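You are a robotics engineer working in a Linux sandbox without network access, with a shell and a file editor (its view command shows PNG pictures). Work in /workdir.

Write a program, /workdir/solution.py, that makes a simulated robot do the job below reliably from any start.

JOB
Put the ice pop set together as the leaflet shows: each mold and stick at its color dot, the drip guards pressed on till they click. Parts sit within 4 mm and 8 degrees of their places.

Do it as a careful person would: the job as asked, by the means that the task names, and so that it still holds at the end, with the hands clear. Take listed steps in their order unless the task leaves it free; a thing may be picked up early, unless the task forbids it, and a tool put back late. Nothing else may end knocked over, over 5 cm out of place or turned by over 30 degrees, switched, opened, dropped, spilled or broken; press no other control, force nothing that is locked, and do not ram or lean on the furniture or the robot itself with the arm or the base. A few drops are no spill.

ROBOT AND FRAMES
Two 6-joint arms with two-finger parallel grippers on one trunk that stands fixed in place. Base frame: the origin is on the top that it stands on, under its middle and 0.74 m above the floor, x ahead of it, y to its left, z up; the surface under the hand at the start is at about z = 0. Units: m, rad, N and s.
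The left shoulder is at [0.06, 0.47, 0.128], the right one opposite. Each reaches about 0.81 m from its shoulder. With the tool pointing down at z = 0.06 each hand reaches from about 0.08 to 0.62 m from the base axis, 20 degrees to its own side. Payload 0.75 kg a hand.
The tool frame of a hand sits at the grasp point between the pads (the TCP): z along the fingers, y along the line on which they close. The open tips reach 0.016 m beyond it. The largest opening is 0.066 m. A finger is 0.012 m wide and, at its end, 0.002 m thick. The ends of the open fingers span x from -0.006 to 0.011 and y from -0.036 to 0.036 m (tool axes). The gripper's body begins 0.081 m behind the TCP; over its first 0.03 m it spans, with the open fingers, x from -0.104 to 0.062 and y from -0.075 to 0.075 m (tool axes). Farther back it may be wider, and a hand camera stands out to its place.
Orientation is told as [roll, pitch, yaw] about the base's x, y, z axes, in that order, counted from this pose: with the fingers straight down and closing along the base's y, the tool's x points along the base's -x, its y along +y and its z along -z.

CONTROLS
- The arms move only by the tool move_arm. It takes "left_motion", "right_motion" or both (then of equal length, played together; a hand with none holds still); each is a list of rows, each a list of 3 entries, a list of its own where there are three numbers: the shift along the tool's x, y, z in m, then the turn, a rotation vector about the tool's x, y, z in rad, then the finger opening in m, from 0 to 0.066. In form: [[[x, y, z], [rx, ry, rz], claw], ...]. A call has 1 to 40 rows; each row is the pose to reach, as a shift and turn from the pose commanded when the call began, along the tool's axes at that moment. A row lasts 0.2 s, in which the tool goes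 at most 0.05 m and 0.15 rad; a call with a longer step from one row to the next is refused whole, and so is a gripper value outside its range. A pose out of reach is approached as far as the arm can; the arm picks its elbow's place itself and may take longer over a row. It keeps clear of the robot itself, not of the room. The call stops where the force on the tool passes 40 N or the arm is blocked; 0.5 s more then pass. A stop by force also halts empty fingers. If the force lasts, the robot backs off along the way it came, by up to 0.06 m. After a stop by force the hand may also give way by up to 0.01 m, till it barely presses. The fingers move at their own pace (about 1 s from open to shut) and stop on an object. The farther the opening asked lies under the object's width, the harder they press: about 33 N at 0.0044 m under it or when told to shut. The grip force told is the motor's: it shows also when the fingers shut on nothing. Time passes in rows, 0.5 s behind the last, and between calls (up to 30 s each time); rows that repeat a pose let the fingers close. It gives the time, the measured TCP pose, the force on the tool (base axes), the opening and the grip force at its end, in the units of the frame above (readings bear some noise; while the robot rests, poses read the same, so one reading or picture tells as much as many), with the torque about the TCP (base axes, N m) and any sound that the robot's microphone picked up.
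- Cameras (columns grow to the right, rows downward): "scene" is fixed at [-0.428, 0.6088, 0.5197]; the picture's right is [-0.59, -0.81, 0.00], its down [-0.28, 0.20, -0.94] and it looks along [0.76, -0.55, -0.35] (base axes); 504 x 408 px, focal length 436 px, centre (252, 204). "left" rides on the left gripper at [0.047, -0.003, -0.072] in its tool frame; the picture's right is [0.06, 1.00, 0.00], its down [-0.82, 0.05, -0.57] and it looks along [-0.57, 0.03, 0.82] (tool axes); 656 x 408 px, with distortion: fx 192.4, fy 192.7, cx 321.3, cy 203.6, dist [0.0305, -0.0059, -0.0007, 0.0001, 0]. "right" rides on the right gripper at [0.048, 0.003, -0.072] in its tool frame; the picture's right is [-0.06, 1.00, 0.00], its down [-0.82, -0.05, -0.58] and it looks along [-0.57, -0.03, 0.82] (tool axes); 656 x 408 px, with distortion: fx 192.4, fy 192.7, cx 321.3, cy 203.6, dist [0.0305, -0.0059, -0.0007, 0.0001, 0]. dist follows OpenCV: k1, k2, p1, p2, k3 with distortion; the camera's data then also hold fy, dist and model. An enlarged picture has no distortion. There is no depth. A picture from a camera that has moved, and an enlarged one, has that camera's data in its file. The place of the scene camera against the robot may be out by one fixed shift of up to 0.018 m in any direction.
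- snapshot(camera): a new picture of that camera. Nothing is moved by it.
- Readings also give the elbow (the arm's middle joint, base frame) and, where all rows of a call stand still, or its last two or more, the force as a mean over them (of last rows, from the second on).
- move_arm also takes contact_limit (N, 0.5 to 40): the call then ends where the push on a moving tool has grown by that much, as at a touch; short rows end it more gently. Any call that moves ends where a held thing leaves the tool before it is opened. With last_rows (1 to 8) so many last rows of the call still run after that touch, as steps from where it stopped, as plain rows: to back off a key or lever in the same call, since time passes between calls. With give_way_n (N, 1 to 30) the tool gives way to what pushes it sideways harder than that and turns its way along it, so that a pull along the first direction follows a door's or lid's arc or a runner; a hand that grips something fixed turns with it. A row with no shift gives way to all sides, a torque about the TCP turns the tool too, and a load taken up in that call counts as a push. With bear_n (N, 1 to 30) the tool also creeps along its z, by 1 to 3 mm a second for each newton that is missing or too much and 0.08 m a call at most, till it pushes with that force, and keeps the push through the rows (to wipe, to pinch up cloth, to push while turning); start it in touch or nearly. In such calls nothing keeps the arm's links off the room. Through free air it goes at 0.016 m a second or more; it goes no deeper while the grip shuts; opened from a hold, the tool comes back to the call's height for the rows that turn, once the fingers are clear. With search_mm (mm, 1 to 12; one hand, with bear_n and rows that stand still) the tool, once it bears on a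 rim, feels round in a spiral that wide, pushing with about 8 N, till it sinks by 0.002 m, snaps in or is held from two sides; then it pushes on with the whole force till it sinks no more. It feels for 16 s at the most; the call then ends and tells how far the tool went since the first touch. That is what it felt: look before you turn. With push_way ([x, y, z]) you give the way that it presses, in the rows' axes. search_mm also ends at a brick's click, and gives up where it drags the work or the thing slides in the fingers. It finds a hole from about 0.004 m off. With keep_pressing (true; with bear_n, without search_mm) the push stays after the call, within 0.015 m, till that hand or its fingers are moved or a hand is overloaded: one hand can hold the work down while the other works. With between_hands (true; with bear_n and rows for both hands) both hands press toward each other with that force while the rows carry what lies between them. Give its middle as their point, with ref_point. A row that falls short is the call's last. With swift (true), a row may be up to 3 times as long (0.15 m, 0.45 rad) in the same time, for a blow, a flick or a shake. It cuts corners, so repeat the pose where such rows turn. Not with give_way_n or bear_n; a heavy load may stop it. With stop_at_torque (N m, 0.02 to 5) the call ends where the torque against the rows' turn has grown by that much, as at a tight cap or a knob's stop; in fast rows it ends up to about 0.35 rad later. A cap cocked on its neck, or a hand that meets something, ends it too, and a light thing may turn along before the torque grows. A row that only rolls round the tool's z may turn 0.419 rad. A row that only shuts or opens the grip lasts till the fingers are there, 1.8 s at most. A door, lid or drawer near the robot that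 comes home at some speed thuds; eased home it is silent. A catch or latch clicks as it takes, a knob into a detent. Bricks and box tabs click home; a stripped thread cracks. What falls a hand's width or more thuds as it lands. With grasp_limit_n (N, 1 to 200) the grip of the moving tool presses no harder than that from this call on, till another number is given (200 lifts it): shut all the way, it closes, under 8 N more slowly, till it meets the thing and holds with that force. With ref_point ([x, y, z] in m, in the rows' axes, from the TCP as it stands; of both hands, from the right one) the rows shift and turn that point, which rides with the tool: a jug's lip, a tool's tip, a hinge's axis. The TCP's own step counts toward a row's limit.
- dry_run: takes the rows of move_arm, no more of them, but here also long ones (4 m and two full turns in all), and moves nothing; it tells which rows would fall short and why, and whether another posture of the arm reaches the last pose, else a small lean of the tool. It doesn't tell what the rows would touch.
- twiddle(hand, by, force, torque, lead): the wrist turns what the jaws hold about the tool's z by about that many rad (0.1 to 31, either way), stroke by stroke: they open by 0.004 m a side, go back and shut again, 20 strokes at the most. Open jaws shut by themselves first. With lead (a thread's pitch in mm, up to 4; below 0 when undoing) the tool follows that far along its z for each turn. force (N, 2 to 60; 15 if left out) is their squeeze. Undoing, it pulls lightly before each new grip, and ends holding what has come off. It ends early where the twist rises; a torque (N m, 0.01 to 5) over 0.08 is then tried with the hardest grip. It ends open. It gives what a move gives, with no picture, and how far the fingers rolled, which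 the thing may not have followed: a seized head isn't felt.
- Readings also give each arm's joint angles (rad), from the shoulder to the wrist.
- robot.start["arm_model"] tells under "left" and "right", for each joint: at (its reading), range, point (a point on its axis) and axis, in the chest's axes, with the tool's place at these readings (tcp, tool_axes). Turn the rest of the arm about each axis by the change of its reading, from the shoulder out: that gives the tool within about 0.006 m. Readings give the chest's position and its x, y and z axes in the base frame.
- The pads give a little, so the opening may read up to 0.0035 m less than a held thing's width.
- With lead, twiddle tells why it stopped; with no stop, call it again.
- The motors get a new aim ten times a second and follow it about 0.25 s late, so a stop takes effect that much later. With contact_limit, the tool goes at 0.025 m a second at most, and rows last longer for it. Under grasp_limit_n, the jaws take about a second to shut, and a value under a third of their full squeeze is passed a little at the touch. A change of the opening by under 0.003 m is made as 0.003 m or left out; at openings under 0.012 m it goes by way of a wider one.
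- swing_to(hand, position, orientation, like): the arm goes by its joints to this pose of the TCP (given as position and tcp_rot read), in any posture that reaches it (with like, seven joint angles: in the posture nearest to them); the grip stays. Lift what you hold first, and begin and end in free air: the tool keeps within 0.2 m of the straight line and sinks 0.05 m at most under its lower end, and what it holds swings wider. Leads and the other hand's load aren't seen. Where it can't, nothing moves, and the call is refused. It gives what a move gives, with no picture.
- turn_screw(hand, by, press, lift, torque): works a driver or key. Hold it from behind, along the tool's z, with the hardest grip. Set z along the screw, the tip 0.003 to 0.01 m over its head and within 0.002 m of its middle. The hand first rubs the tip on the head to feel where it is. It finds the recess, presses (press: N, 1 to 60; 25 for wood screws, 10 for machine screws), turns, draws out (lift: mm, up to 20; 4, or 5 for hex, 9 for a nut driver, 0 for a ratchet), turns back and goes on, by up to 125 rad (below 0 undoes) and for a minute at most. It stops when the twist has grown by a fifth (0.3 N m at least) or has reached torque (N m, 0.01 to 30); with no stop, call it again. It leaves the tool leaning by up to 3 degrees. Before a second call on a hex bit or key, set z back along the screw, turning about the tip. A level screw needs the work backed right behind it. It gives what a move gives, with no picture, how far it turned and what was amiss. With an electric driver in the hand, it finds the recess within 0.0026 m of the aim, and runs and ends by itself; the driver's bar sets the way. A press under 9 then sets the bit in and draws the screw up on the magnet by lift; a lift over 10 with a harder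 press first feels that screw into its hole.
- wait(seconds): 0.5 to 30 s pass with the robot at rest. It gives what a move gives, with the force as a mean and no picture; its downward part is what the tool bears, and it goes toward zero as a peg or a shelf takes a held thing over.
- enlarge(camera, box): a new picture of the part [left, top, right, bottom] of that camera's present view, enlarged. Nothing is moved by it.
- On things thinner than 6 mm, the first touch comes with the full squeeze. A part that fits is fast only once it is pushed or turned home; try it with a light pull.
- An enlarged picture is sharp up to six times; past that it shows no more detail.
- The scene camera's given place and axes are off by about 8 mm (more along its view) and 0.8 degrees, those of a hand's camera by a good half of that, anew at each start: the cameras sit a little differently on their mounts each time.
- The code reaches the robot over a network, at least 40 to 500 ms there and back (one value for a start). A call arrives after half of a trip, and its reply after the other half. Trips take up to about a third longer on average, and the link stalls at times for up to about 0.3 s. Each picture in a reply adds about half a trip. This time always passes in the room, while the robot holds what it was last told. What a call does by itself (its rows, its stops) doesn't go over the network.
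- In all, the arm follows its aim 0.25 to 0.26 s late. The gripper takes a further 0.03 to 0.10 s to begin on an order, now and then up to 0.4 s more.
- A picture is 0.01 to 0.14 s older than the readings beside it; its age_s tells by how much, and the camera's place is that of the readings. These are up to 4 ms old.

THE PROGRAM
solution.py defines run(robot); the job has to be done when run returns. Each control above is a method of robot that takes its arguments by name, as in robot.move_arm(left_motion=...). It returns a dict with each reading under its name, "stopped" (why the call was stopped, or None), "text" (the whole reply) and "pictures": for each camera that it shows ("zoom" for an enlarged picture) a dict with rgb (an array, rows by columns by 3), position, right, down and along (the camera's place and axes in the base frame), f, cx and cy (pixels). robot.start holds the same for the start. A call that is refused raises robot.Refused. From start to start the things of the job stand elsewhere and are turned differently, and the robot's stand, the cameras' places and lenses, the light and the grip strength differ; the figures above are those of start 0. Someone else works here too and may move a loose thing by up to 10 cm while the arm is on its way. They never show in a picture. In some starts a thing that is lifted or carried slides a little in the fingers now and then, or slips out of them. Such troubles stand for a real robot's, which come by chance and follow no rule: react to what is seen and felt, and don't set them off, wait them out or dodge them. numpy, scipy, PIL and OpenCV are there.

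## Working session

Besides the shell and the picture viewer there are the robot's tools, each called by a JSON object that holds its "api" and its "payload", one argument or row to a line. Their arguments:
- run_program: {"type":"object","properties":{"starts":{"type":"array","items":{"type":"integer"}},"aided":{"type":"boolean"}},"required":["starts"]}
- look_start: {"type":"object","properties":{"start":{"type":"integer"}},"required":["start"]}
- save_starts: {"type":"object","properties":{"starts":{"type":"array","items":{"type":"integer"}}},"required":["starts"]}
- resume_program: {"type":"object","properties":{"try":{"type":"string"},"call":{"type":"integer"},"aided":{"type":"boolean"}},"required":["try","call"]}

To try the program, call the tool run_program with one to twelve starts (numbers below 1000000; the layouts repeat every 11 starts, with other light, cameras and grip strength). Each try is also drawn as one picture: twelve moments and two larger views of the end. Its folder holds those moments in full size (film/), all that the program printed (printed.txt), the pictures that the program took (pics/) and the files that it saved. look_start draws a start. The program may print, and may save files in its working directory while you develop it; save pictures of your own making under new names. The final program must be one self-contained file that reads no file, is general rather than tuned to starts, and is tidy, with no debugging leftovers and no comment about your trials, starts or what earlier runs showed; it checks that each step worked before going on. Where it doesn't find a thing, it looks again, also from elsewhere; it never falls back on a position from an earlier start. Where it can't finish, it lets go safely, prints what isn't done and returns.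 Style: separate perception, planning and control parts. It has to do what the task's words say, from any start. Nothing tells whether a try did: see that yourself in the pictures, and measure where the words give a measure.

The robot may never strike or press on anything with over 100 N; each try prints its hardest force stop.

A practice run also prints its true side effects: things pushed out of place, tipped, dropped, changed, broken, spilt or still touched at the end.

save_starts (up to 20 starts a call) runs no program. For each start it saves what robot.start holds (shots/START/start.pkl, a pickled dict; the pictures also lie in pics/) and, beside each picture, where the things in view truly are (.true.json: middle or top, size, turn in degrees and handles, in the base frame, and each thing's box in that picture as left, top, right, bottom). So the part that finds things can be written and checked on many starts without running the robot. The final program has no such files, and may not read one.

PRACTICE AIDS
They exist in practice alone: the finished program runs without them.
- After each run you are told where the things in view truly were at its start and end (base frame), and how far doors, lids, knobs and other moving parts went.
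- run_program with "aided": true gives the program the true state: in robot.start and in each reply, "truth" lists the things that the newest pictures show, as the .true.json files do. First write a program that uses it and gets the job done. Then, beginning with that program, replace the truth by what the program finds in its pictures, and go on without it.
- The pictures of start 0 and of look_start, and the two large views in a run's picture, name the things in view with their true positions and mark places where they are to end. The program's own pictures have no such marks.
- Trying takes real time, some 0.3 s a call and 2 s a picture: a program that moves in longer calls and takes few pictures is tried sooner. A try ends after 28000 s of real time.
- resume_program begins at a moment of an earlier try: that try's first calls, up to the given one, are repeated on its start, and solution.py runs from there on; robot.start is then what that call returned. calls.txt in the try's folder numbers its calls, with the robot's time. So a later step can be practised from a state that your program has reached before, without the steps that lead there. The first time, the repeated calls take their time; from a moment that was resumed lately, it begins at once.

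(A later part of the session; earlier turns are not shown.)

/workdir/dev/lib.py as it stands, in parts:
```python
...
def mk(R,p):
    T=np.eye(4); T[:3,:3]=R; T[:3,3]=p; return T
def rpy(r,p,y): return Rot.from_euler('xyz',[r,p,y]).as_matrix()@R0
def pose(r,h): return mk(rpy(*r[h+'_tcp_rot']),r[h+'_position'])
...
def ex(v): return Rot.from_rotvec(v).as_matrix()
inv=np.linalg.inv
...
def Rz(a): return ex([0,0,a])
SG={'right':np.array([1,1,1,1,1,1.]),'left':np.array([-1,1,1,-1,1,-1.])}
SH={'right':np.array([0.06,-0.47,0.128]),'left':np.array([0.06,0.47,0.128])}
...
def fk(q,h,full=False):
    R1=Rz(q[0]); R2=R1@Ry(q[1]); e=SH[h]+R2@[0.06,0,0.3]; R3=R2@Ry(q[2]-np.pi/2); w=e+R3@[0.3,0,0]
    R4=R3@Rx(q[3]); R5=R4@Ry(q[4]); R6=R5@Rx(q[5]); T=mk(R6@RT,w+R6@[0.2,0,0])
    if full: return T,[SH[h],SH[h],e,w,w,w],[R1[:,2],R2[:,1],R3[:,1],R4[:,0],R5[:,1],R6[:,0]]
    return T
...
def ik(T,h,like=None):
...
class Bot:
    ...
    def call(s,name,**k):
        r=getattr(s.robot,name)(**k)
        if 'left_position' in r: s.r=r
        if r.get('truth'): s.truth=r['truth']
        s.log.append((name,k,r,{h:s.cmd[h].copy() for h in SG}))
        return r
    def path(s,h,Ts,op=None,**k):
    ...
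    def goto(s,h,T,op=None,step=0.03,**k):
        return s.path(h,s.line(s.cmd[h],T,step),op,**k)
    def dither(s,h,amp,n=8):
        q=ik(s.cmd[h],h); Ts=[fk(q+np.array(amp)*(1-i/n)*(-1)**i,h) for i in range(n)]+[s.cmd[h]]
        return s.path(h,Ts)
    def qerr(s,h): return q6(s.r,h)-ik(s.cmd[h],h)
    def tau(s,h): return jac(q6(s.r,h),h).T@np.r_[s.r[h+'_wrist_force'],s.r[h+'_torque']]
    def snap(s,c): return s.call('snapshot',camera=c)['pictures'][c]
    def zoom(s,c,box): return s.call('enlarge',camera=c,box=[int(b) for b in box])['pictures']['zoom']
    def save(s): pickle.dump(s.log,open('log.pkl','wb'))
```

```bash
cd /workdir; cat > solution.py <<'E'
import sys; sys.path.insert(0,'/workdir/dev')
from lib import *
np.set_printoptions(precision=4,suppress=True,linewidth=150)
def run(robot):
    b=Bot(robot); h='right'
    b.goto(h,mk(rpy(0,0,0.5),[0.22,-0.12,0.2]))
    q0=ik(b.cmd[h],h)
    def rep(t): print(t,'qerr',b.qerr(h),'tau',np.round(b.tau(h),2),'perr',np.round((pose(b.r,h)-b.cmd[h])[:3,3]*1000,1))
    rep('arr')
    for k in range(2):
      for s in [1,-1]:
        b.path(h,[fk(q0-s*0.04*np.ones(6),h)]*2+[fk(q0-s*0.04*f*np.ones(6),h) for f in (0.7,0.4,0.2,0.1,0,0)]); rep('from %d'%s)
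    b.call('wait',seconds=3); rep('wait')
    b.call('wait',seconds=10); rep('wait')
    for amp in [0.01,0.02,0.03]:
      for s in [1,-1]:
        b.path(h,[fk(q0-s*0.04*np.ones(6),h)]*2+[fk(q0,h)]*2); rep('fast from %d'%s)
        b.dither(h,amp*np.ones(6),10); rep('  dither %.2f'%amp)
    b.save()
E
```

```text
(no output)
```

{"api": "run_program", "payload": {
  "starts": [0],
  "aided": true
}}

```text
start 0: the program crashed; ended at 44 s after 17 calls; force stops 0; side effects: none; picture: runs/004_start0/film.png
truly, at the start (base frame, m): ice pop stand middle [0.239, -0.045, 0.009], turned 107.0 degrees; ice pop mold middle [0.472, 0.3, 0.012], turned -170.0 degrees; ice pop stick middle [0.35, -0.318, 0.064], turned -90.0 degrees; ice pop mold middle [0.216, 0.189, 0.053], turned 94.0 degrees; ice pop stick middle [0.35, -0.444, 0.064], turned -90.0 degrees; ice pop mold middle [0.352, 0.158, 0.053], turned -90.0 degrees; ice pop stick middle [0.35, -0.256, 0.064], turned -90.0 degrees; ice pop mold middle [0.275, 0.279, 0.053], turned -139.0 degrees; ice pop stick middle [0.35, -0.382, 0.064], turned -90.0 degrees; drip guard middle [0.262, -0.239, 0.017], turned -179.0 degrees; drip guard middle [0.245, -0.319, 0.017], turned -90.0 degrees; drip guard middle [0.285, -0.392, 0.017], turned -124.0 degrees; drip guard middle [0.201, -0.481, 0.013], turned -109.0 degrees; stick board middle [0.295, -0.35, 0.022], turned -90.0 degrees; leaflet middle [0.554, -0.396, 0.133], turned -89.0 degrees; mold board middle [0.3, 0.2, 0.012], turned -90.0 degrees
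truly, at the end (base frame, m): ice pop stand middle [0.239, -0.045, 0.009], turned 107.0 degrees; ice pop mold middle [0.472, 0.3, 0.012], turned -170.0 degrees; ice pop stick middle [0.35, -0.318, 0.064], turned -90.0 degrees; ice pop mold middle [0.216, 0.189, 0.053], turned 94.0 degrees; ice pop stick middle [0.35, -0.444, 0.064], turned -90.0 degrees; ice pop mold middle [0.352, 0.158, 0.053], turned -90.0 degrees; ice pop stick middle [0.35, -0.256, 0.064], turned -90.0 degrees; ice pop mold middle [0.275, 0.279, 0.053], turned -139.0 degrees; ice pop stick middle [0.35, -0.382, 0.064], turned -90.0 degrees; drip guard middle [0.262, -0.239, 0.017], turned -179.0 degrees; drip guard middle [0.245, -0.319, 0.017], turned -90.0 degrees; drip guard middle [0.285, -0.392, 0.017], turned -124.0 degrees; drip guard middle [0.201, -0.481, 0.013], turned -109.0 degrees; stick board middle [0.295, -0.35, 0.022], turned -90.0 degrees; mold board middle [0.3, 0.2, 0.012], turned -90.0 degrees; leaflet middle [0.554, -0.396, 0.133], turned -89.0 degrees
rr [ 1.9 -0.6  2.7]
from -1 qerr [ 0.005   0.0327  0.007  -0.003   0.0056  0.006 ] tau [ 0.33  1.86  1.16  0.23 -0.06  0.02] perr [ -1.6  -0.4 -14.4]
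wait qerr [ 0.005   0.0307  0.003  -0.003   0.0056  0.006 ] tau [-0.15  1.84  1.26  0.02 -0.09  0.02] perr [ -1.1   0.1 -12.8]
wait qerr [ 0.003   0.0267 -0.002  -0.003   0.0046  0.006 ] tau [ 0.3   0.69 -0.55  0.23 -0.79  0.04] perr [-0.2  0.9 -9.6]
fast from 1 qerr [-0.001  -0.0023 -0.002  -0.009  -0.0064 -0.003 ] tau [-0.18 -1.   -0.44 -0.13  0.04 -0.03] perr [2.2 0.2 1.8]
  dither 0.01 qerr [ 0.005   0.0027  0.002  -0.009   0.0006 -0.    ] tau [-0.18 -0.48 -0.22 -0.03  0.31 -0.  ] perr [ 0.1 -0.8 -1. ]
fast from -1 qerr [ 0.008   0.0337  0.007  -0.01    0.0076  0.007 ] tau [-0.03  2.06  1.15  0.09 -0.11  0.06] perr [ -1.5  -0.4 -15. ]
  dither 0.01 qerr [ 0.003   0.0287  0.     -0.007   0.0026  0.002 ] tau [ 0.18  0.96 -0.89  0.12 -0.92  0.02] perr [  1.    0.7 -11. ]
fast from 1 qerr [-0.001  -0.0023 -0.005  -0.01   -0.0044 -0.001 ] tau [-0.42 -1.25 -0.94 -0.28 -0.23 -0.03] perr [2.5 0.1 2.9]
  dither 0.02 qerr [ 0.003   0.0077  0.     -0.007   0.0026 -0.    ] tau [ 0.26 -0.17 -0.16  0.08  0.12 -0.  ] perr [ 0.1 -0.6 -2.7]
fast from -1 qerr [ 0.005   0.0357  0.002  -0.003   0.0076  0.007 ] tau [-0.05  2.    1.    0.04 -0.22 -0.01] perr [ -0.8   0.  -14.1]
  dither 0.02 qerr [ 0.003   0.0287 -0.004  -0.007   0.0046  0.002 ] tau [ 0.02  0.95 -0.26 -0.06 -0.72 -0.03] perr [ 1.2  1.  -9.6]
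fast from 1 qerr [-0.002  -0.0003 -0.009  -0.009   0.0006 -0.003 ] tau [-0.63 -1.24 -0.97 -0.38 -0.22 -0.04] perr [2.9 0.1 3.5]
Traceback (most recent call last):
  File "solution.py", line 18, in run
    b.dither(h,amp*np.ones(6),10); rep('  dither %.2f'%amp)
    ~~~~~~~~^^^^^^^^^^^^^^^^^^^^^
  File "/workdir/dev/lib.py", line 64, in dither
    return s.path(h,Ts)
           ~~~~~~^^^^^^
  File "/workdir/dev/lib.py", line 54, in path
    r=s.call('move_arm',**{h+'_motion':rows},**k)
  File "/workdir/dev/lib.py", line 43, in call
    r=getattr(s.robot,name)(**k)
Refused: row 2 steps farther than a row can; nothing moved
```

```bash
cd /workdir; head -9 runs/004_start0/printed.txt
```

```text
arr qerr [-0.002  -0.0063  0.01   -0.007   0.0096  0.006 ] tau [-0.26  0.77  3.55 -0.09  2.36 -0.02] perr [-0.4 -5.1 -0.8]
from 1 qerr [ 0.001  -0.0023 -0.002  -0.01   -0.0024 -0.003 ] tau [-0.28 -0.77  0.14 -0.19  0.29 -0.07] perr [1.6 0.1 1.6]
from -1 qerr [ 0.005   0.0357  0.005  -0.003   0.0076  0.004 ] tau [ 0.06  1.93  1.16  0.14 -0.08  0.02] perr [ -1.4  -0.2 -15. ]
from 1 qerr [ 0.001  -0.0023 -0.004  -0.01    0.0006 -0.    ] tau [-0.61 -1.07 -0.64 -0.41 -0.05 -0.02] perr [ 1.9 -0.6  2.7]
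from -1 qerr [ 0.005   0.0327  0.007  -0.003   0.0056  0.006 ] tau [ 0.33  1.86  1.16  0.23 -0.06  0.02] perr [ -1.6  -0.4 -14.4]
wait qerr [ 0.005   0.0307  0.003  -0.003   0.0056  0.006 ] tau [-0.15  1.84  1.26  0.02 -0.09  0.02] perr [ -1.1   0.1 -12.8]
wait qerr [ 0.003   0.0267 -0.002  -0.003   0.0046  0.006 ] tau [ 0.3   0.69 -0.55  0.23 -0.79  0.04] perr [-0.2  0.9 -9.6]
fast from 1 qerr [-0.001  -0.0023 -0.002  -0.009  -0.0064 -0.003 ] tau [-0.18 -1.   -0.44 -0.13  0.04 -0.03] perr [2.2 0.2 1.8]
  dither 0.01 qerr [ 0.005   0.0027  0.002  -0.009   0.0006 -0.    ] tau [-0.18 -0.48 -0.22 -0.03  0.31 -0.  ] perr [ 0.1 -0.8 -1. ]
```

```bash
cd /workdir; cat >> dev/lib.py <<'E'
def campose(p): return mk(np.c_[p['right'],p['down'],p['along']],p['position'])
def proj(p,X,C=None):
    C=campose(p) if C is None else C
    Y=(np.atleast_2d(X)-C[:3,3])@C[:3,:3]; x=Y[:,0]/Y[:,2]; y=Y[:,1]/Y[:,2]
    if 'dist' in p:
        k1,k2,p1,p2,k3=p['dist']; r2=x*x+y*y; g=1+k1*r2+k2*r2*r2+k3*r2**3
        x,y=x*g+2*p1*x*y+p2*(r2+2*x*x),y*g+p1*(r2+2*y*y)+2*p2*x*y
    return np.c_[p['f']*x+p['cx'],p.get('fy',p['f'])*y+p['cy']]
def zoomat(b,c,X,half):
    p=b.snap(c) if not hasattr(b,'lastp') or b.lastp[0]!=(c,b.r['clock']) else b.lastp[1]
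    b.lastp=((c,b.r['clock']),p)
    u,v=proj(p,X)[0]; H,W=p['rgb'].shape[:2]; hw=half*W/H
    u=np.clip(u,hw,W-hw); v=np.clip(v,half,H-half)
    return b.zoom(c,[u-hw,v-half,u+hw,v+half])
E
cat > solution.py <<'E'
import sys; sys.path.insert(0,'/workdir/dev')
from lib import *
np.set_printoptions(precision=4,suppress=True,linewidth=150)
def run(robot):
    b=Bot(robot); h='right'
    def th(n): return [t for t in robot.start['truth'] if t['name']==n]
    st=np.array(th('ice pop stand')[0]['centre'])
    # stand from above
    b.goto(h,mk(rpy(0,0,0.3),st+[0.03,0,0.12])); b.snap(h); zoomat(b,h,st,110)
    b.goto(h,mk(rpy(0,0,0.3),st+[0.02,-0.03,0.05])); zoomat(b,h,st+[0.009,-0.03,0],60)
    g=np.array([0.245,-0.319,0.017])
    b.goto(h,mk(rpy(0,0,0.),[0.25,-0.15,0.2]))
    b.goto(h,mk(rpy(0,0,0.),g+[0.0,0,0.15]))
    b.goto(h,mk(rpy(0,0,0.),g+[0.0,0,0.05])); zoomat(b,h,g,70)
    b.goto(h,mk(rpy(0,0,0.),[0.25,-0.319,0.17])); 
    b.goto(h,mk(rpy(0,0,0.),[0.32,-0.35,0.16])); zoomat(b,h,[0.35,-0.35,0.07],90)
    b.goto(h,mk(rpy(0,0,1.2),[0.33,-0.47,0.17]));zoomat(b,h,[0.35,-0.44,0.07],90)
    b.goto(h,mk(rpy(0,0,0),[0.2,-0.47,0.17]));
    b.goto(h,mk(rpy(0,0,0),[0.19,-0.48,0.07]));zoomat(b,h,[0.201,-0.481,0.013],70)
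    h='left'
    b.goto(h,mk(rpy(0,0,0),[0.44,0.3,0.2]));
    b.goto(h,mk(rpy(0,0,0),[0.46,0.3,0.07]));zoomat(b,h,[0.472,0.3,0.012],100)
    b.goto(h,mk(rpy(0,0,0),[0.44,0.3,0.2]));
    b.goto(h,mk(rpy(0,0,0),[0.33,0.158,0.2]));
    b.goto(h,mk(rpy(0,0,0),[0.345,0.158,0.13]));zoomat(b,h,[0.352,0.158,0.08],90)
    b.save()
E
```

```text
(no output)
```

{"api": "run_program", "payload": {
  "starts": [0],
  "aided": true
}}

```text
start 0: the program ran to its end; ended at 28 s after 32 calls; force stops 0; side effects: none; picture: runs/005_start0/film.png
truly, at the start (base frame, m): ice pop stand middle [0.239, -0.045, 0.009], turned 107.0 degrees; ice pop mold middle [0.472, 0.3, 0.012], turned -170.0 degrees; ice pop stick middle [0.35, -0.318, 0.064], turned -90.0 degrees; ice pop mold middle [0.216, 0.189, 0.053], turned 94.0 degrees; ice pop stick middle [0.35, -0.444, 0.064], turned -90.0 degrees; ice pop mold middle [0.352, 0.158, 0.053], turned -90.0 degrees; ice pop stick middle [0.35, -0.256, 0.064], turned -90.0 degrees; ice pop mold middle [0.275, 0.279, 0.053], turned -139.0 degrees; ice pop stick middle [0.35, -0.382, 0.064], turned -90.0 degrees; drip guard middle [0.262, -0.239, 0.017], turned -179.0 degrees; drip guard middle [0.245, -0.319, 0.017], turned -90.0 degrees; drip guard middle [0.285, -0.392, 0.017], turned -124.0 degrees; drip guard middle [0.201, -0.481, 0.013], turned -109.0 degrees; stick board middle [0.295, -0.35, 0.022], turned -90.0 degrees; leaflet middle [0.554, -0.396, 0.133], turned -89.0 degrees; mold board middle [0.3, 0.2, 0.012], turned -90.0 degrees
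truly, at the end (base frame, m): ice pop stand middle [0.239, -0.045, 0.009], turned 107.0 degrees; ice pop mold middle [0.472, 0.3, 0.012], turned -170.0 degrees; ice pop stick middle [0.35, -0.318, 0.064], turned -90.0 degrees; ice pop mold middle [0.216, 0.189, 0.053], turned 94.0 degrees; ice pop stick middle [0.35, -0.444, 0.064], turned -90.0 degrees; ice pop mold middle [0.352, 0.158, 0.053], turned -90.0 degrees; ice pop stick middle [0.35, -0.256, 0.064], turned -90.0 degrees; ice pop mold middle [0.275, 0.279, 0.053], turned -139.0 degrees; ice pop stick middle [0.35, -0.382, 0.064], turned -90.0 degrees; drip guard middle [0.262, -0.239, 0.017], turned -179.0 degrees; drip guard middle [0.245, -0.319, 0.017], turned -90.0 degrees; drip guard middle [0.285, -0.392, 0.017], turned -124.0 degrees; drip guard middle [0.201, -0.481, 0.013], turned -109.0 degrees; mold board middle [0.3, 0.2, 0.012], turned -90.0 degrees; stick board middle [0.295, -0.35, 0.022], turned -90.0 degrees; candy board middle [0.14, -0.355, -0.193], turned -90.0 degrees
```

```bash
cd /workdir; cat > dev/mont.py <<'E'
import sys,glob
from PIL import Image,ImageDraw
def mont(files,out,cols=3,scale=1.0):
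    ims=[Image.open(f).convert('RGB') for f in files]
    ims=[i.resize((int(i.width*scale),int(i.height*scale)),Image.LANCZOS) for i in ims]
    W=max(i.width for i in ims); H=max(i.height for i in ims); R=(len(ims)+cols-1)//cols
    M=Image.new('RGB',(W*cols,H*R))
    for k,(i,f) in enumerate(zip(ims,files)):
        M.paste(i,((k%cols)*W,(k//cols)*H)); ImageDraw.Draw(M).text(((k%cols)*W+3,(k//cols)*H+3),f.split('/')[-1],fill=(255,255,0))
    M.save(out)
if __name__=='__main__':
    mont(sys.argv[3:],'/workdir/pics/a.png',int(sys.argv[1]),float(sys.argv[2]))
E
ls runs/005_start0/pics/*.png | tr '\n' ' '; python3 dev/mont.py 3 1 runs/005_start0/pics/*zoom.png runs/005_start0/pics/*_right.png | head -0; python3 dev/mont.py 3 1 runs/005_start0/pics/*zoom.png $(ls runs/005_start0/pics/*_right.png | sed -n 5p)
```

```text
runs/005_start0/pics/000_left.png runs/005_start0/pics/000_right.png runs/005_start0/pics/000_scene.png runs/005_start0/pics/002_right.png runs/005_start0/pics/003_right.png runs/005_start0/pics/004_zoom.png runs/005_start0/pics/006_right.png runs/005_start0/pics/007_zoom.png runs/005_start0/pics/012_right.png runs/005_start0/pics/013_zoom.png runs/005_start0/pics/017_right.png runs/005_start0/pics/018_zoom.png runs/005_start0/pics/020_right.png runs/005_start0/pics/021_zoom.png runs/005_start0/pics/025_right.png runs/005_start0/pics/026_zoom.png runs/005_start0/pics/030_left.png runs/005_start0/pics/031_zoom.png runs/005_start0/pics/035_left.png runs/005_start0/pics/036_zoom.png 
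```

View /workdir/pics/a.png

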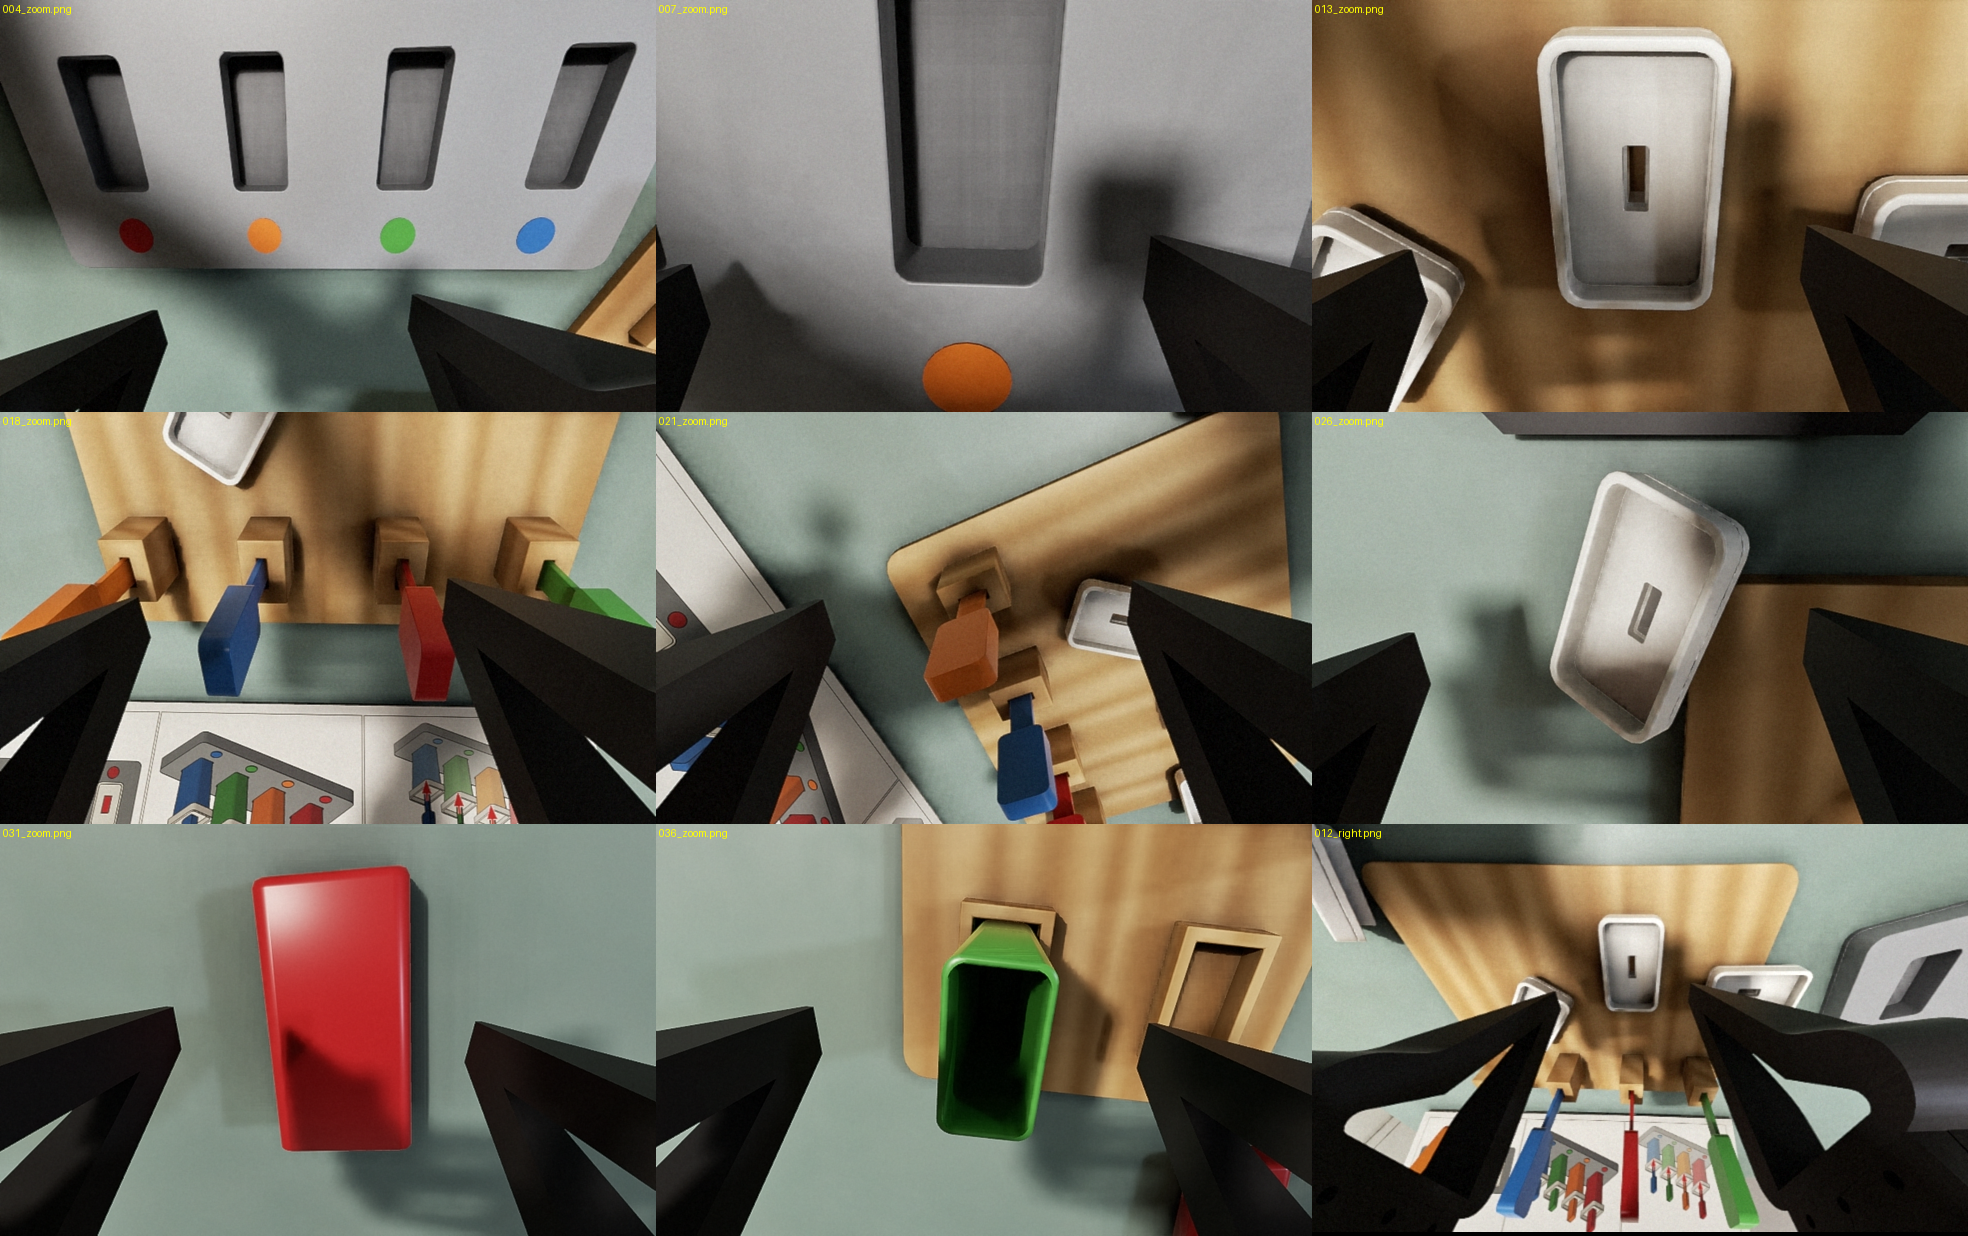

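```bash
cd /workdir
cat > solution.py <<'E'
import sys; sys.path.insert(0,'/workdir/dev')
from lib import *
np.set_printoptions(precision=4,suppress=True,linewidth=150)
LO=np.array([-3,-1.8,0.2,-3,-1.8,-3]); HI=np.array([3,1.2,3.0,3,2.15,3])
def run(robot):
    b=Bot(robot); rng=np.random.default_rng(int(robot.start['right_position'][0]*1e4))
    def th(n): return [t for t in robot.start['truth'] if t['name']==n]
    st=np.array(th('ice pop stand')[0]['centre'])
    home={h:mk(rpy(0,0,0),[0.3,0.42*(1 if h=='left' else -1),0.3]) for h in SG}
    for h in SG: b.goto(h,home[h])
    for h in ['right','left']:
        p=b.snap(h); X=inv(pose(b.r,h))@campose(p); n=0
        while n<28:
            az=np.arctan2(*(st-SH[h])[1::-1])
            Rm=ex(np.r_[rng.uniform(-0.7,0.7,2),0])@rpy(0,0,az+rng.uniform(-2.5,2.5))
            T=mk(Rm,st+np.r_[rng.uniform(-0.2,0.2,2),rng.uniform(0.15,0.3)])
            if T[0,3]<0.16 or T[0,3]>0.38: continue
            q=ik(T,h)
            if q is None or (q<LO).any() or (q>HI).any() or q[4]<0.3 or abs(q[3])>1.6: continue
            Y=(inv(T@X)@np.r_[st,1])[:3]
            if Y[2]<0.1: continue
            u=proj(p,st,T@X)[0]
            if not(200<u[0]<450 and 55<u[1]<130): continue
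            q0=ik(b.cmd[h],h); m=int(np.ceil(np.abs(q-q0).max()/0.07))
            Ts=[fk(q0+(q-q0)*(i+1)/m,h) for i in range(m)]
            if m>39 or min(t[2,3] for t in Ts)<0.15: continue
            try: b.path(h,Ts+[Ts[-1]])
            except robot.Refused as e:
                print('ref',e); b.cmd[h]=fk(q0,h); continue
            b.snap(h); n+=1
        q0=ik(b.cmd[h],h); q=ik(home[h],h); m=int(np.ceil(np.abs(q-q0).max()/0.07))
        b.path(h,[fk(q0+(q-q0)*(i+1)/m,h) for i in range(m)])
    b.save()
E
```

```text
(no output)
```

{"api": "run_program", "payload": {
  "starts": [0,3],
  "aided": true
}}

```text
start 0: the program ran to its end; ended at 278 s after 119 calls; force stops 0; side effects: none; picture: runs/006_start0/film.png
truly, at the start (base frame, m): ice pop stand middle [0.239, -0.045, 0.009], turned 107.0 degrees; ice pop mold middle [0.472, 0.3, 0.012], turned -170.0 degrees; ice pop stick middle [0.35, -0.318, 0.064], turned -90.0 degrees; ice pop mold middle [0.216, 0.189, 0.053], turned 94.0 degrees; ice pop stick middle [0.35, -0.444, 0.064], turned -90.0 degrees; ice pop mold middle [0.352, 0.158, 0.053], turned -90.0 degrees; ice pop stick middle [0.35, -0.256, 0.064], turned -90.0 degrees; ice pop mold middle [0.275, 0.279, 0.053], turned -139.0 degrees; ice pop stick middle [0.35, -0.382, 0.064], turned -90.0 degrees; drip guard middle [0.262, -0.239, 0.017], turned -179.0 degrees; drip guard middle [0.245, -0.319, 0.017], turned -90.0 degrees; drip guard middle [0.285, -0.392, 0.017], turned -124.0 degrees; drip guard middle [0.201, -0.481, 0.013], turned -109.0 degrees; stick board middle [0.295, -0.35, 0.022], turned -90.0 degrees; leaflet middle [0.554, -0.396, 0.133], turned -89.0 degrees; mold board middle [0.3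, 0.2, 0.012], turned -90.0 degrees
truly, at the end (base frame, m): ice pop stand middle [0.239, -0.045, 0.009], turned 107.0 degrees; ice pop mold middle [0.472, 0.3, 0.012], turned -170.0 degrees; ice pop stick middle [0.35, -0.318, 0.064], turned -90.0 degrees; ice pop mold middle [0.216, 0.189, 0.053], turned 94.0 degrees; ice pop stick middle [0.35, -0.444, 0.064], turned -90.0 degrees; ice pop mold middle [0.352, 0.158, 0.053], turned -90.0 degrees; ice pop stick middle [0.35, -0.256, 0.064], turned -90.0 degrees; ice pop mold middle [0.275, 0.279, 0.053], turned -139.0 degrees; ice pop stick middle [0.35, -0.382, 0.064], turned -90.0 degrees; drip guard middle [0.262, -0.239, 0.017], turned -179.0 degrees; drip guard middle [0.245, -0.319, 0.017], turned -90.0 degrees; drip guard middle [0.285, -0.392, 0.017], turned -124.0 degrees; drip guard middle [0.201, -0.481, 0.013], turned -109.0 degrees; stick board middle [0.295, -0.35, 0.022], turned -90.0 degrees; leaflet middle [0.554, -0.396, 0.133], turned -89.0 degrees; mold board middle [0.3, 0.2, 0.012], turned -90.0 degrees
ref row 1 steps farther than a row can; nothing moved

start 3: the program ran to its end; ended at 354 s after 118 calls; force stops 0; side effects: none; picture: runs/006_start3/film.png
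truly, at the start (base frame, m): ice pop stand middle [0.226, -0.001, 0.009], turned -164.0 degrees; ice pop mold middle [0.352, 0.292, 0.053], turned -90.0 degrees; ice pop stick middle [0.357, -0.245, 0.064], turned -82.0 degrees; ice pop mold middle [0.203, 0.2, 0.053], turned 169.0 degrees; ice pop stick middle [0.374, -0.37, 0.064], turned -82.0 degrees; ice pop mold middle [0.401, 0.183, 0.053], turned 142.0 degrees; ice pop stick middle [0.348, -0.184, 0.064], turned -82.0 degrees; ice pop mold middle [0.285, 0.332, 0.053], turned 71.0 degrees; ice pop stick middle [0.366, -0.309, 0.064], turned -82.0 degrees; drip guard middle [0.244, -0.2, 0.017], turned -82.0 degrees; drip guard middle [0.253, -0.261, 0.017], turned -82.0 degrees; drip guard middle [0.262, -0.322, 0.017], turned -82.0 degrees; drip guard middle [0.211, -0.407, 0.012], turned -166.0 degrees; mold board middle [0.3, 0.25, 0.012], turned -90.0 degrees; stick board middle [0.307, -0.285, 0.022], turned -82.0 degrees; leaflet middle [0.566, -0.409, 0.133], turned -94.0 degrees
truly, at the end (base frame, m): ice pop stand middle [0.226, -0.001, 0.009], turned -164.0 degrees; ice pop mold middle [0.352, 0.292, 0.053], turned -90.0 degrees; ice pop stick middle [0.357, -0.245, 0.064], turned -82.0 degrees; ice pop mold middle [0.203, 0.2, 0.053], turned 169.0 degrees; ice pop stick middle [0.374, -0.37, 0.064], turned -82.0 degrees; ice pop mold middle [0.401, 0.183, 0.053], turned 142.0 degrees; ice pop stick middle [0.348, -0.184, 0.064], turned -82.0 degrees; ice pop mold middle [0.285, 0.332, 0.053], turned 71.0 degrees; ice pop stick middle [0.366, -0.309, 0.064], turned -82.0 degrees; drip guard middle [0.244, -0.2, 0.017], turned -82.0 degrees; drip guard middle [0.253, -0.261, 0.017], turned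 -82.0 degrees; drip guard middle [0.262, -0.322, 0.017], turned -82.0 degrees; drip guard middle [0.211, -0.407, 0.012], turned -166.0 degrees; stick board middle [0.307, -0.285, 0.022], turned -82.0 degrees; leaflet middle [0.566, -0.409, 0.133], turned -94.0 degrees; mold board middle [0.3, 0.25, 0.012], turned -90.0 degrees
```

```bash
cd /workdir; python3 dev/mont.py 5 0.6 $(ls runs/006_start0/pics/*_right.png | sed -n 3,12p) $(ls runs/006_start3/pics/*_left.png | sed -n 3,12p)
```

```text
(no output)
```

View /workdir/pics/a.png

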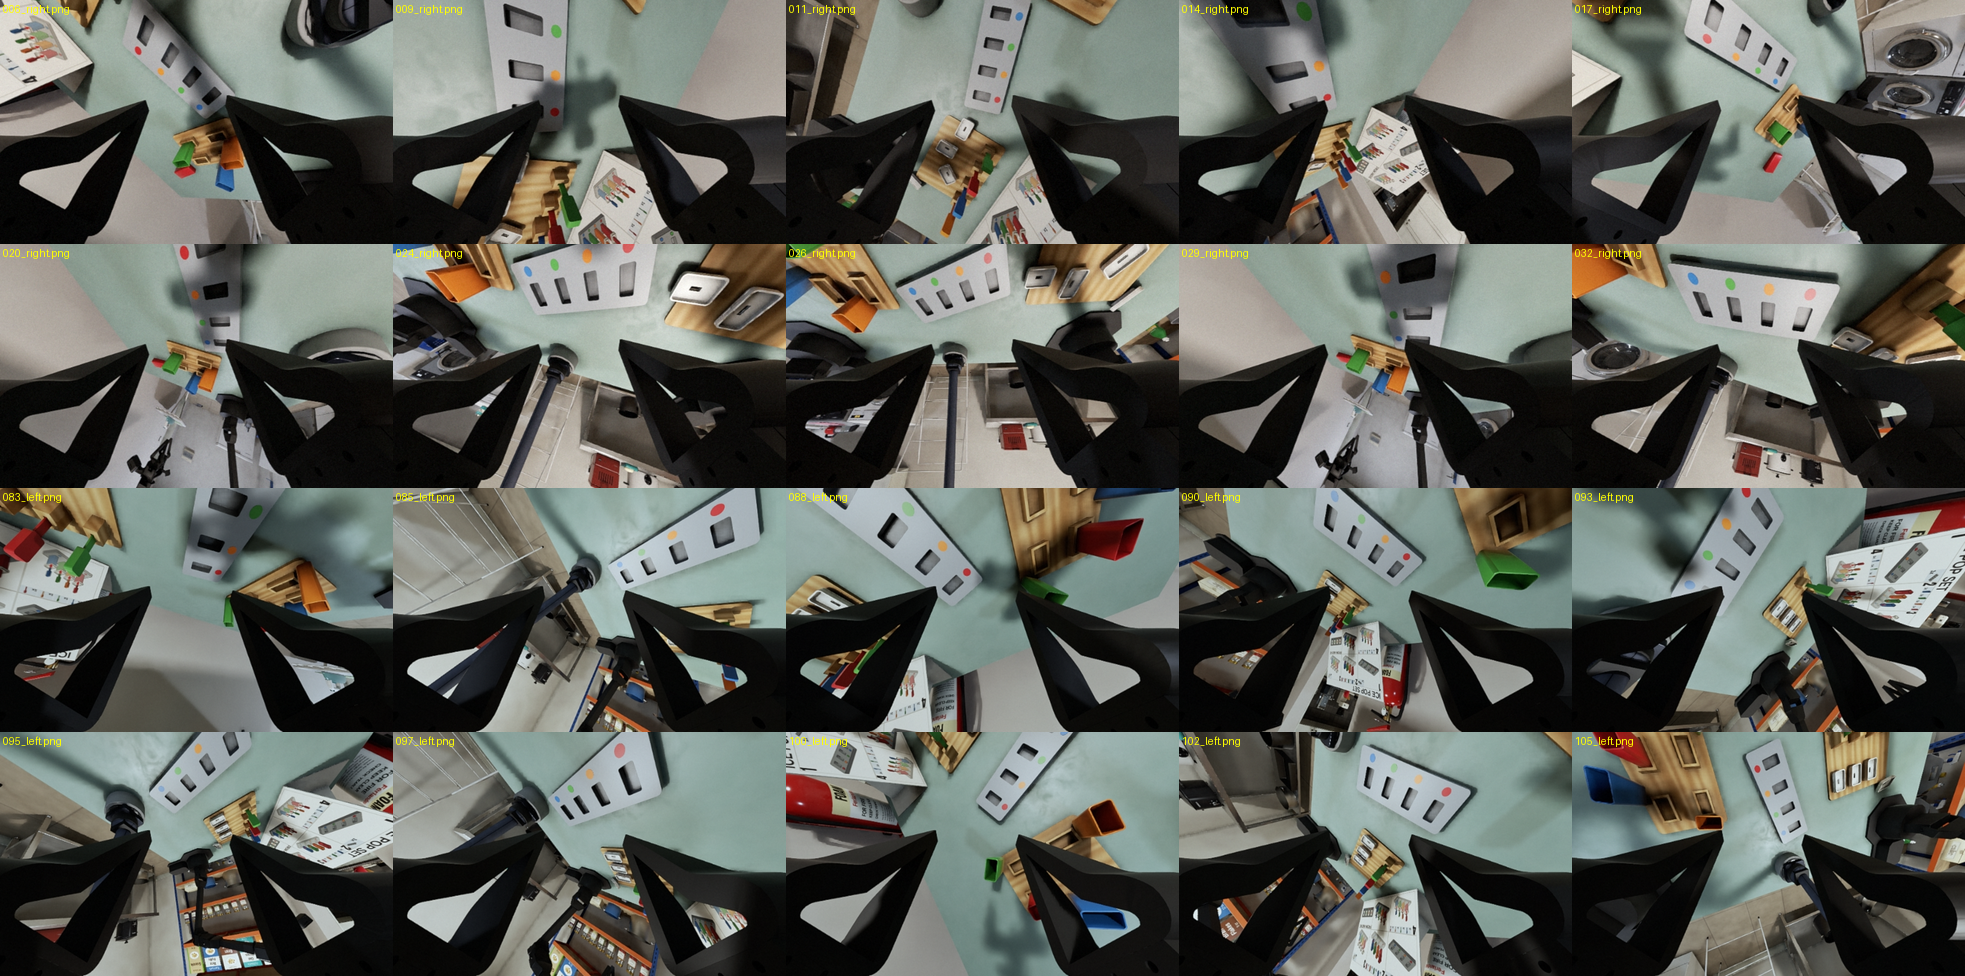

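```bash
cd /workdir; cat > dev/ef.py <<'E'
import sys; sys.path.insert(0,'/workdir/dev')
from lib import *
import cv2
from scipy.optimize import least_squares
def rrect(a,b,r,nx,ny,nc):
    P=[];N=[]
    for k,(sx,sy) in enumerate([(1,1),(-1,1),(-1,-1),(1,-1)]):
        t=(k+(np.arange(nc)+.5)/nc)*np.pi/2; n=np.c_[np.cos(t),np.sin(t)]
        P.append(np.array([sx*(a-r),sy*(b-r)])+r*n); N.append(n)
        m=nx if k%2==0 else ny; u=1-2*(np.arange(m)+.5)/m
        if k%2==0: P.append(np.c_[sx*u*(a-r),np.full(m,sy*b)]); N.append(np.tile([0,sy],(m,1)))
        else: P.append(np.c_[np.full(m,sx*a),sy*u*(b-r)]); N.append(np.tile([sx,0],(m,1)))
    return np.vstack(P),np.vstack(N).astype(float)
def loop(a,b,r,z,nx,ny,nc,c=(0,0)):
    P,N=rrect(a,b,r,nx,ny,nc)
    return np.c_[P+c,np.full(len(P),z)],np.c_[-N[:,1],N[:,0],np.zeros(len(P))],np.c_[N,np.zeros(len(P))]
def prep(p):
    if 'f32' not in p:
        p['f32']=cv2.GaussianBlur(p['rgb'].astype(np.float32),(0,0),0.7)
    return p['f32']
OFF=0.5
def pr(p,X,C): return proj(p,X,C)-OFF
def normals(p,P,Tn,C):
    u=pr(p,P,C); t=pr(p,P+1e-4*Tn,C)-u; t/=np.linalg.norm(t,axis=1)[:,None]+1e-12
    return u,np.c_[t[:,1],-t[:,0]],t
def search(p,u,n,t,L,sig=None,thr=2.5):
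    im=prep(p); s=np.arange(-L-1,L+1.01,0.5)
    pf=0
    for w in (-1,0,1):
        g=(u[:,None]+s[None,:,None]*n[:,None]+w*t[:,None]).astype(np.float32)
        pf=pf+cv2.remap(im,g[...,0],g[...,1],cv2.INTER_LINEAR,borderMode=cv2.BORDER_REPLICATE)/3
    G=np.linalg.norm(pf[:,2:]-pf[:,:-2],axis=2); ss=s[1:-1]
    pk=(G[:,1:-1]>=G[:,2:])&(G[:,1:-1]>G[:,:-2])
    sc=np.minimum(G[:,1:-1],25)*pk*np.exp(-ss[1:-1]**2/(2*(sig or L*0.7)**2))
    i=sc.argmax(1)+1; r=np.arange(len(u)); a,b,c=G[r,i-1],G[r,i],G[r,i+1]
    d=ss[i]+0.25*(a-c)/np.minimum(a-2*b+c,-1e-6)
    H,W=im.shape[:2]
    ok=(sc.max(1)>0)&(b>thr)&(u[:,0]>3)&(u[:,0]<W-4)&(u[:,1]>3)&(u[:,1]<H-4)
    return np.where(ok,d,0),ok,b
def upd(T,x): return T@mk(ex(x[3:6]),x[:3])
def fitpose(p,model,C,Ls,mask=None):
    for L in Ls:
        P,Tn,vis=model(C[:3,3]); P=P[vis];Tn=Tn[vis]
        z=((P-C[:3,3])@C[:3,2])>0.02; P=P[z];Tn=Tn[z]
        u,n,t=normals(p,P,Tn,C); d,ok,g=search(p,u,n,t,L)
        if mask is not None: ok&=~mask[np.clip(u[:,1].round().astype(int),0,mask.shape[0]-1),np.clip(u[:,0].round().astype(int),0,mask.shape[1]-1)]
        if ok.sum()<20: return C,0,9
        tg=(u+d[:,None]*n)[ok]; P=P[ok]; n=n[ok]
        f=lambda x: ((pr(p,P,inv(upd(inv(C),x)))-tg)*n).sum(1)
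        s=least_squares(f,np.zeros(6),loss='cauchy',f_scale=max(0.3,L/5),x_scale=[.001]*3+[.01]*3,max_nfev=10)
        C=inv(upd(inv(C),s.x))
    r=np.abs(s.fun); return C,(r<0.6).sum(),np.median(r)
def overlay(p,model,C,scale=2,crop=True):
    im=cv2.resize(p['rgb'],None,fx=scale,fy=scale,interpolation=cv2.INTER_CUBIC)
    P,Tn,vis=model(C[:3,3]); u=(pr(p,P[vis],C)+.5)*scale-.5
    for a in u:
        if np.abs(a).max()<1e4: cv2.circle(im,tuple(np.round(a*16).astype(int)),12,(255,0,255),-1,cv2.LINE_AA,4)
    return im
def views(run):
    L=pickle.load(open(f'/workdir/runs/{run}/log.pkl','rb')); out=[]; r=L[0][2]; last=None
    for name,k,rep,cmd in L:
        if 'left_position' in rep: r=rep
        if name in('snapshot','enlarge'):
            p=list(rep['pictures'].values())[0]; out.append(dict(h=k['camera'],p=p,r=r,cmd=cmd,zoom=name=='enlarge',truth=rep.get('truth')))
    return L[0][2],out
def fingermask(p,h):
    m=np.zeros(p['rgb'].shape[:2],np.uint8)
    g=cv2.GaussianBlur(p['rgb'].max(2),(0,0),2)<45
    g[:130]=0
    return cv2.dilate(g.astype(np.uint8),np.ones((7,7)))>0
SD=dict(a=.13,b=.05,r=.008,pitch=.06,sa=.0115,sb=.0225,sr=.003,sy=.006,dy=-.033,dr=.007)
def stand(D):
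    def m(cam):
        out=[]
        P,T,N=loop(D['a'],D['b'],D['r'],.018,50,20,3); out.append((P,T,((cam-P)*N).sum(1)<0))
        for i in range(4):
            x=(i-1.5)*D['pitch']
            P,T,N=loop(D['sa'],D['sb'],D['sr'],.018,6,12,2,(x,D['sy'])); out.append((P,T,np.ones(len(P),bool)))
            P,T,N=loop(D['dr'],D['dr'],D['dr'],.0184,0,0,5,(x,D['dy'])); out.append((P,T,np.ones(len(P),bool)))
        return [np.concatenate(x) for x in zip(*out)]
    return m
def truthpose(t,dz=None):
    return mk(Rz(np.radians(t['yaw'])),[t['centre'][0],t['centre'][1],0 if dz is None else dz])
E
cat > dev/t1.py <<'E'
from ef import *
from PIL import Image
st,V=views('005_start0')
S=truthpose([t for t in st['truth'] if t['name']=='ice pop stand'][0])
ims=[]
for v in [V[0],V[2]]:
    C=inv(S)@campose(v['p']); ims.append(overlay(v['p'],stand(SD),C,1))
    C,n,e=fitpose(v['p'],stand(SD),C,[40,30,20,20,12,8,5,3]); print(n,e); ims.append(overlay(v['p'],stand(SD),C,1))
Image.fromarray(np.vstack([np.hstack([i[:408] for i in ims[:2]]),np.hstack([i[:408] for i in ims[2:]])])).save('/workdir/pics/a.png')
E
cd dev; python3 t1.py
```

```text
229 0.27322713551916433
90 1.005491138121429
```

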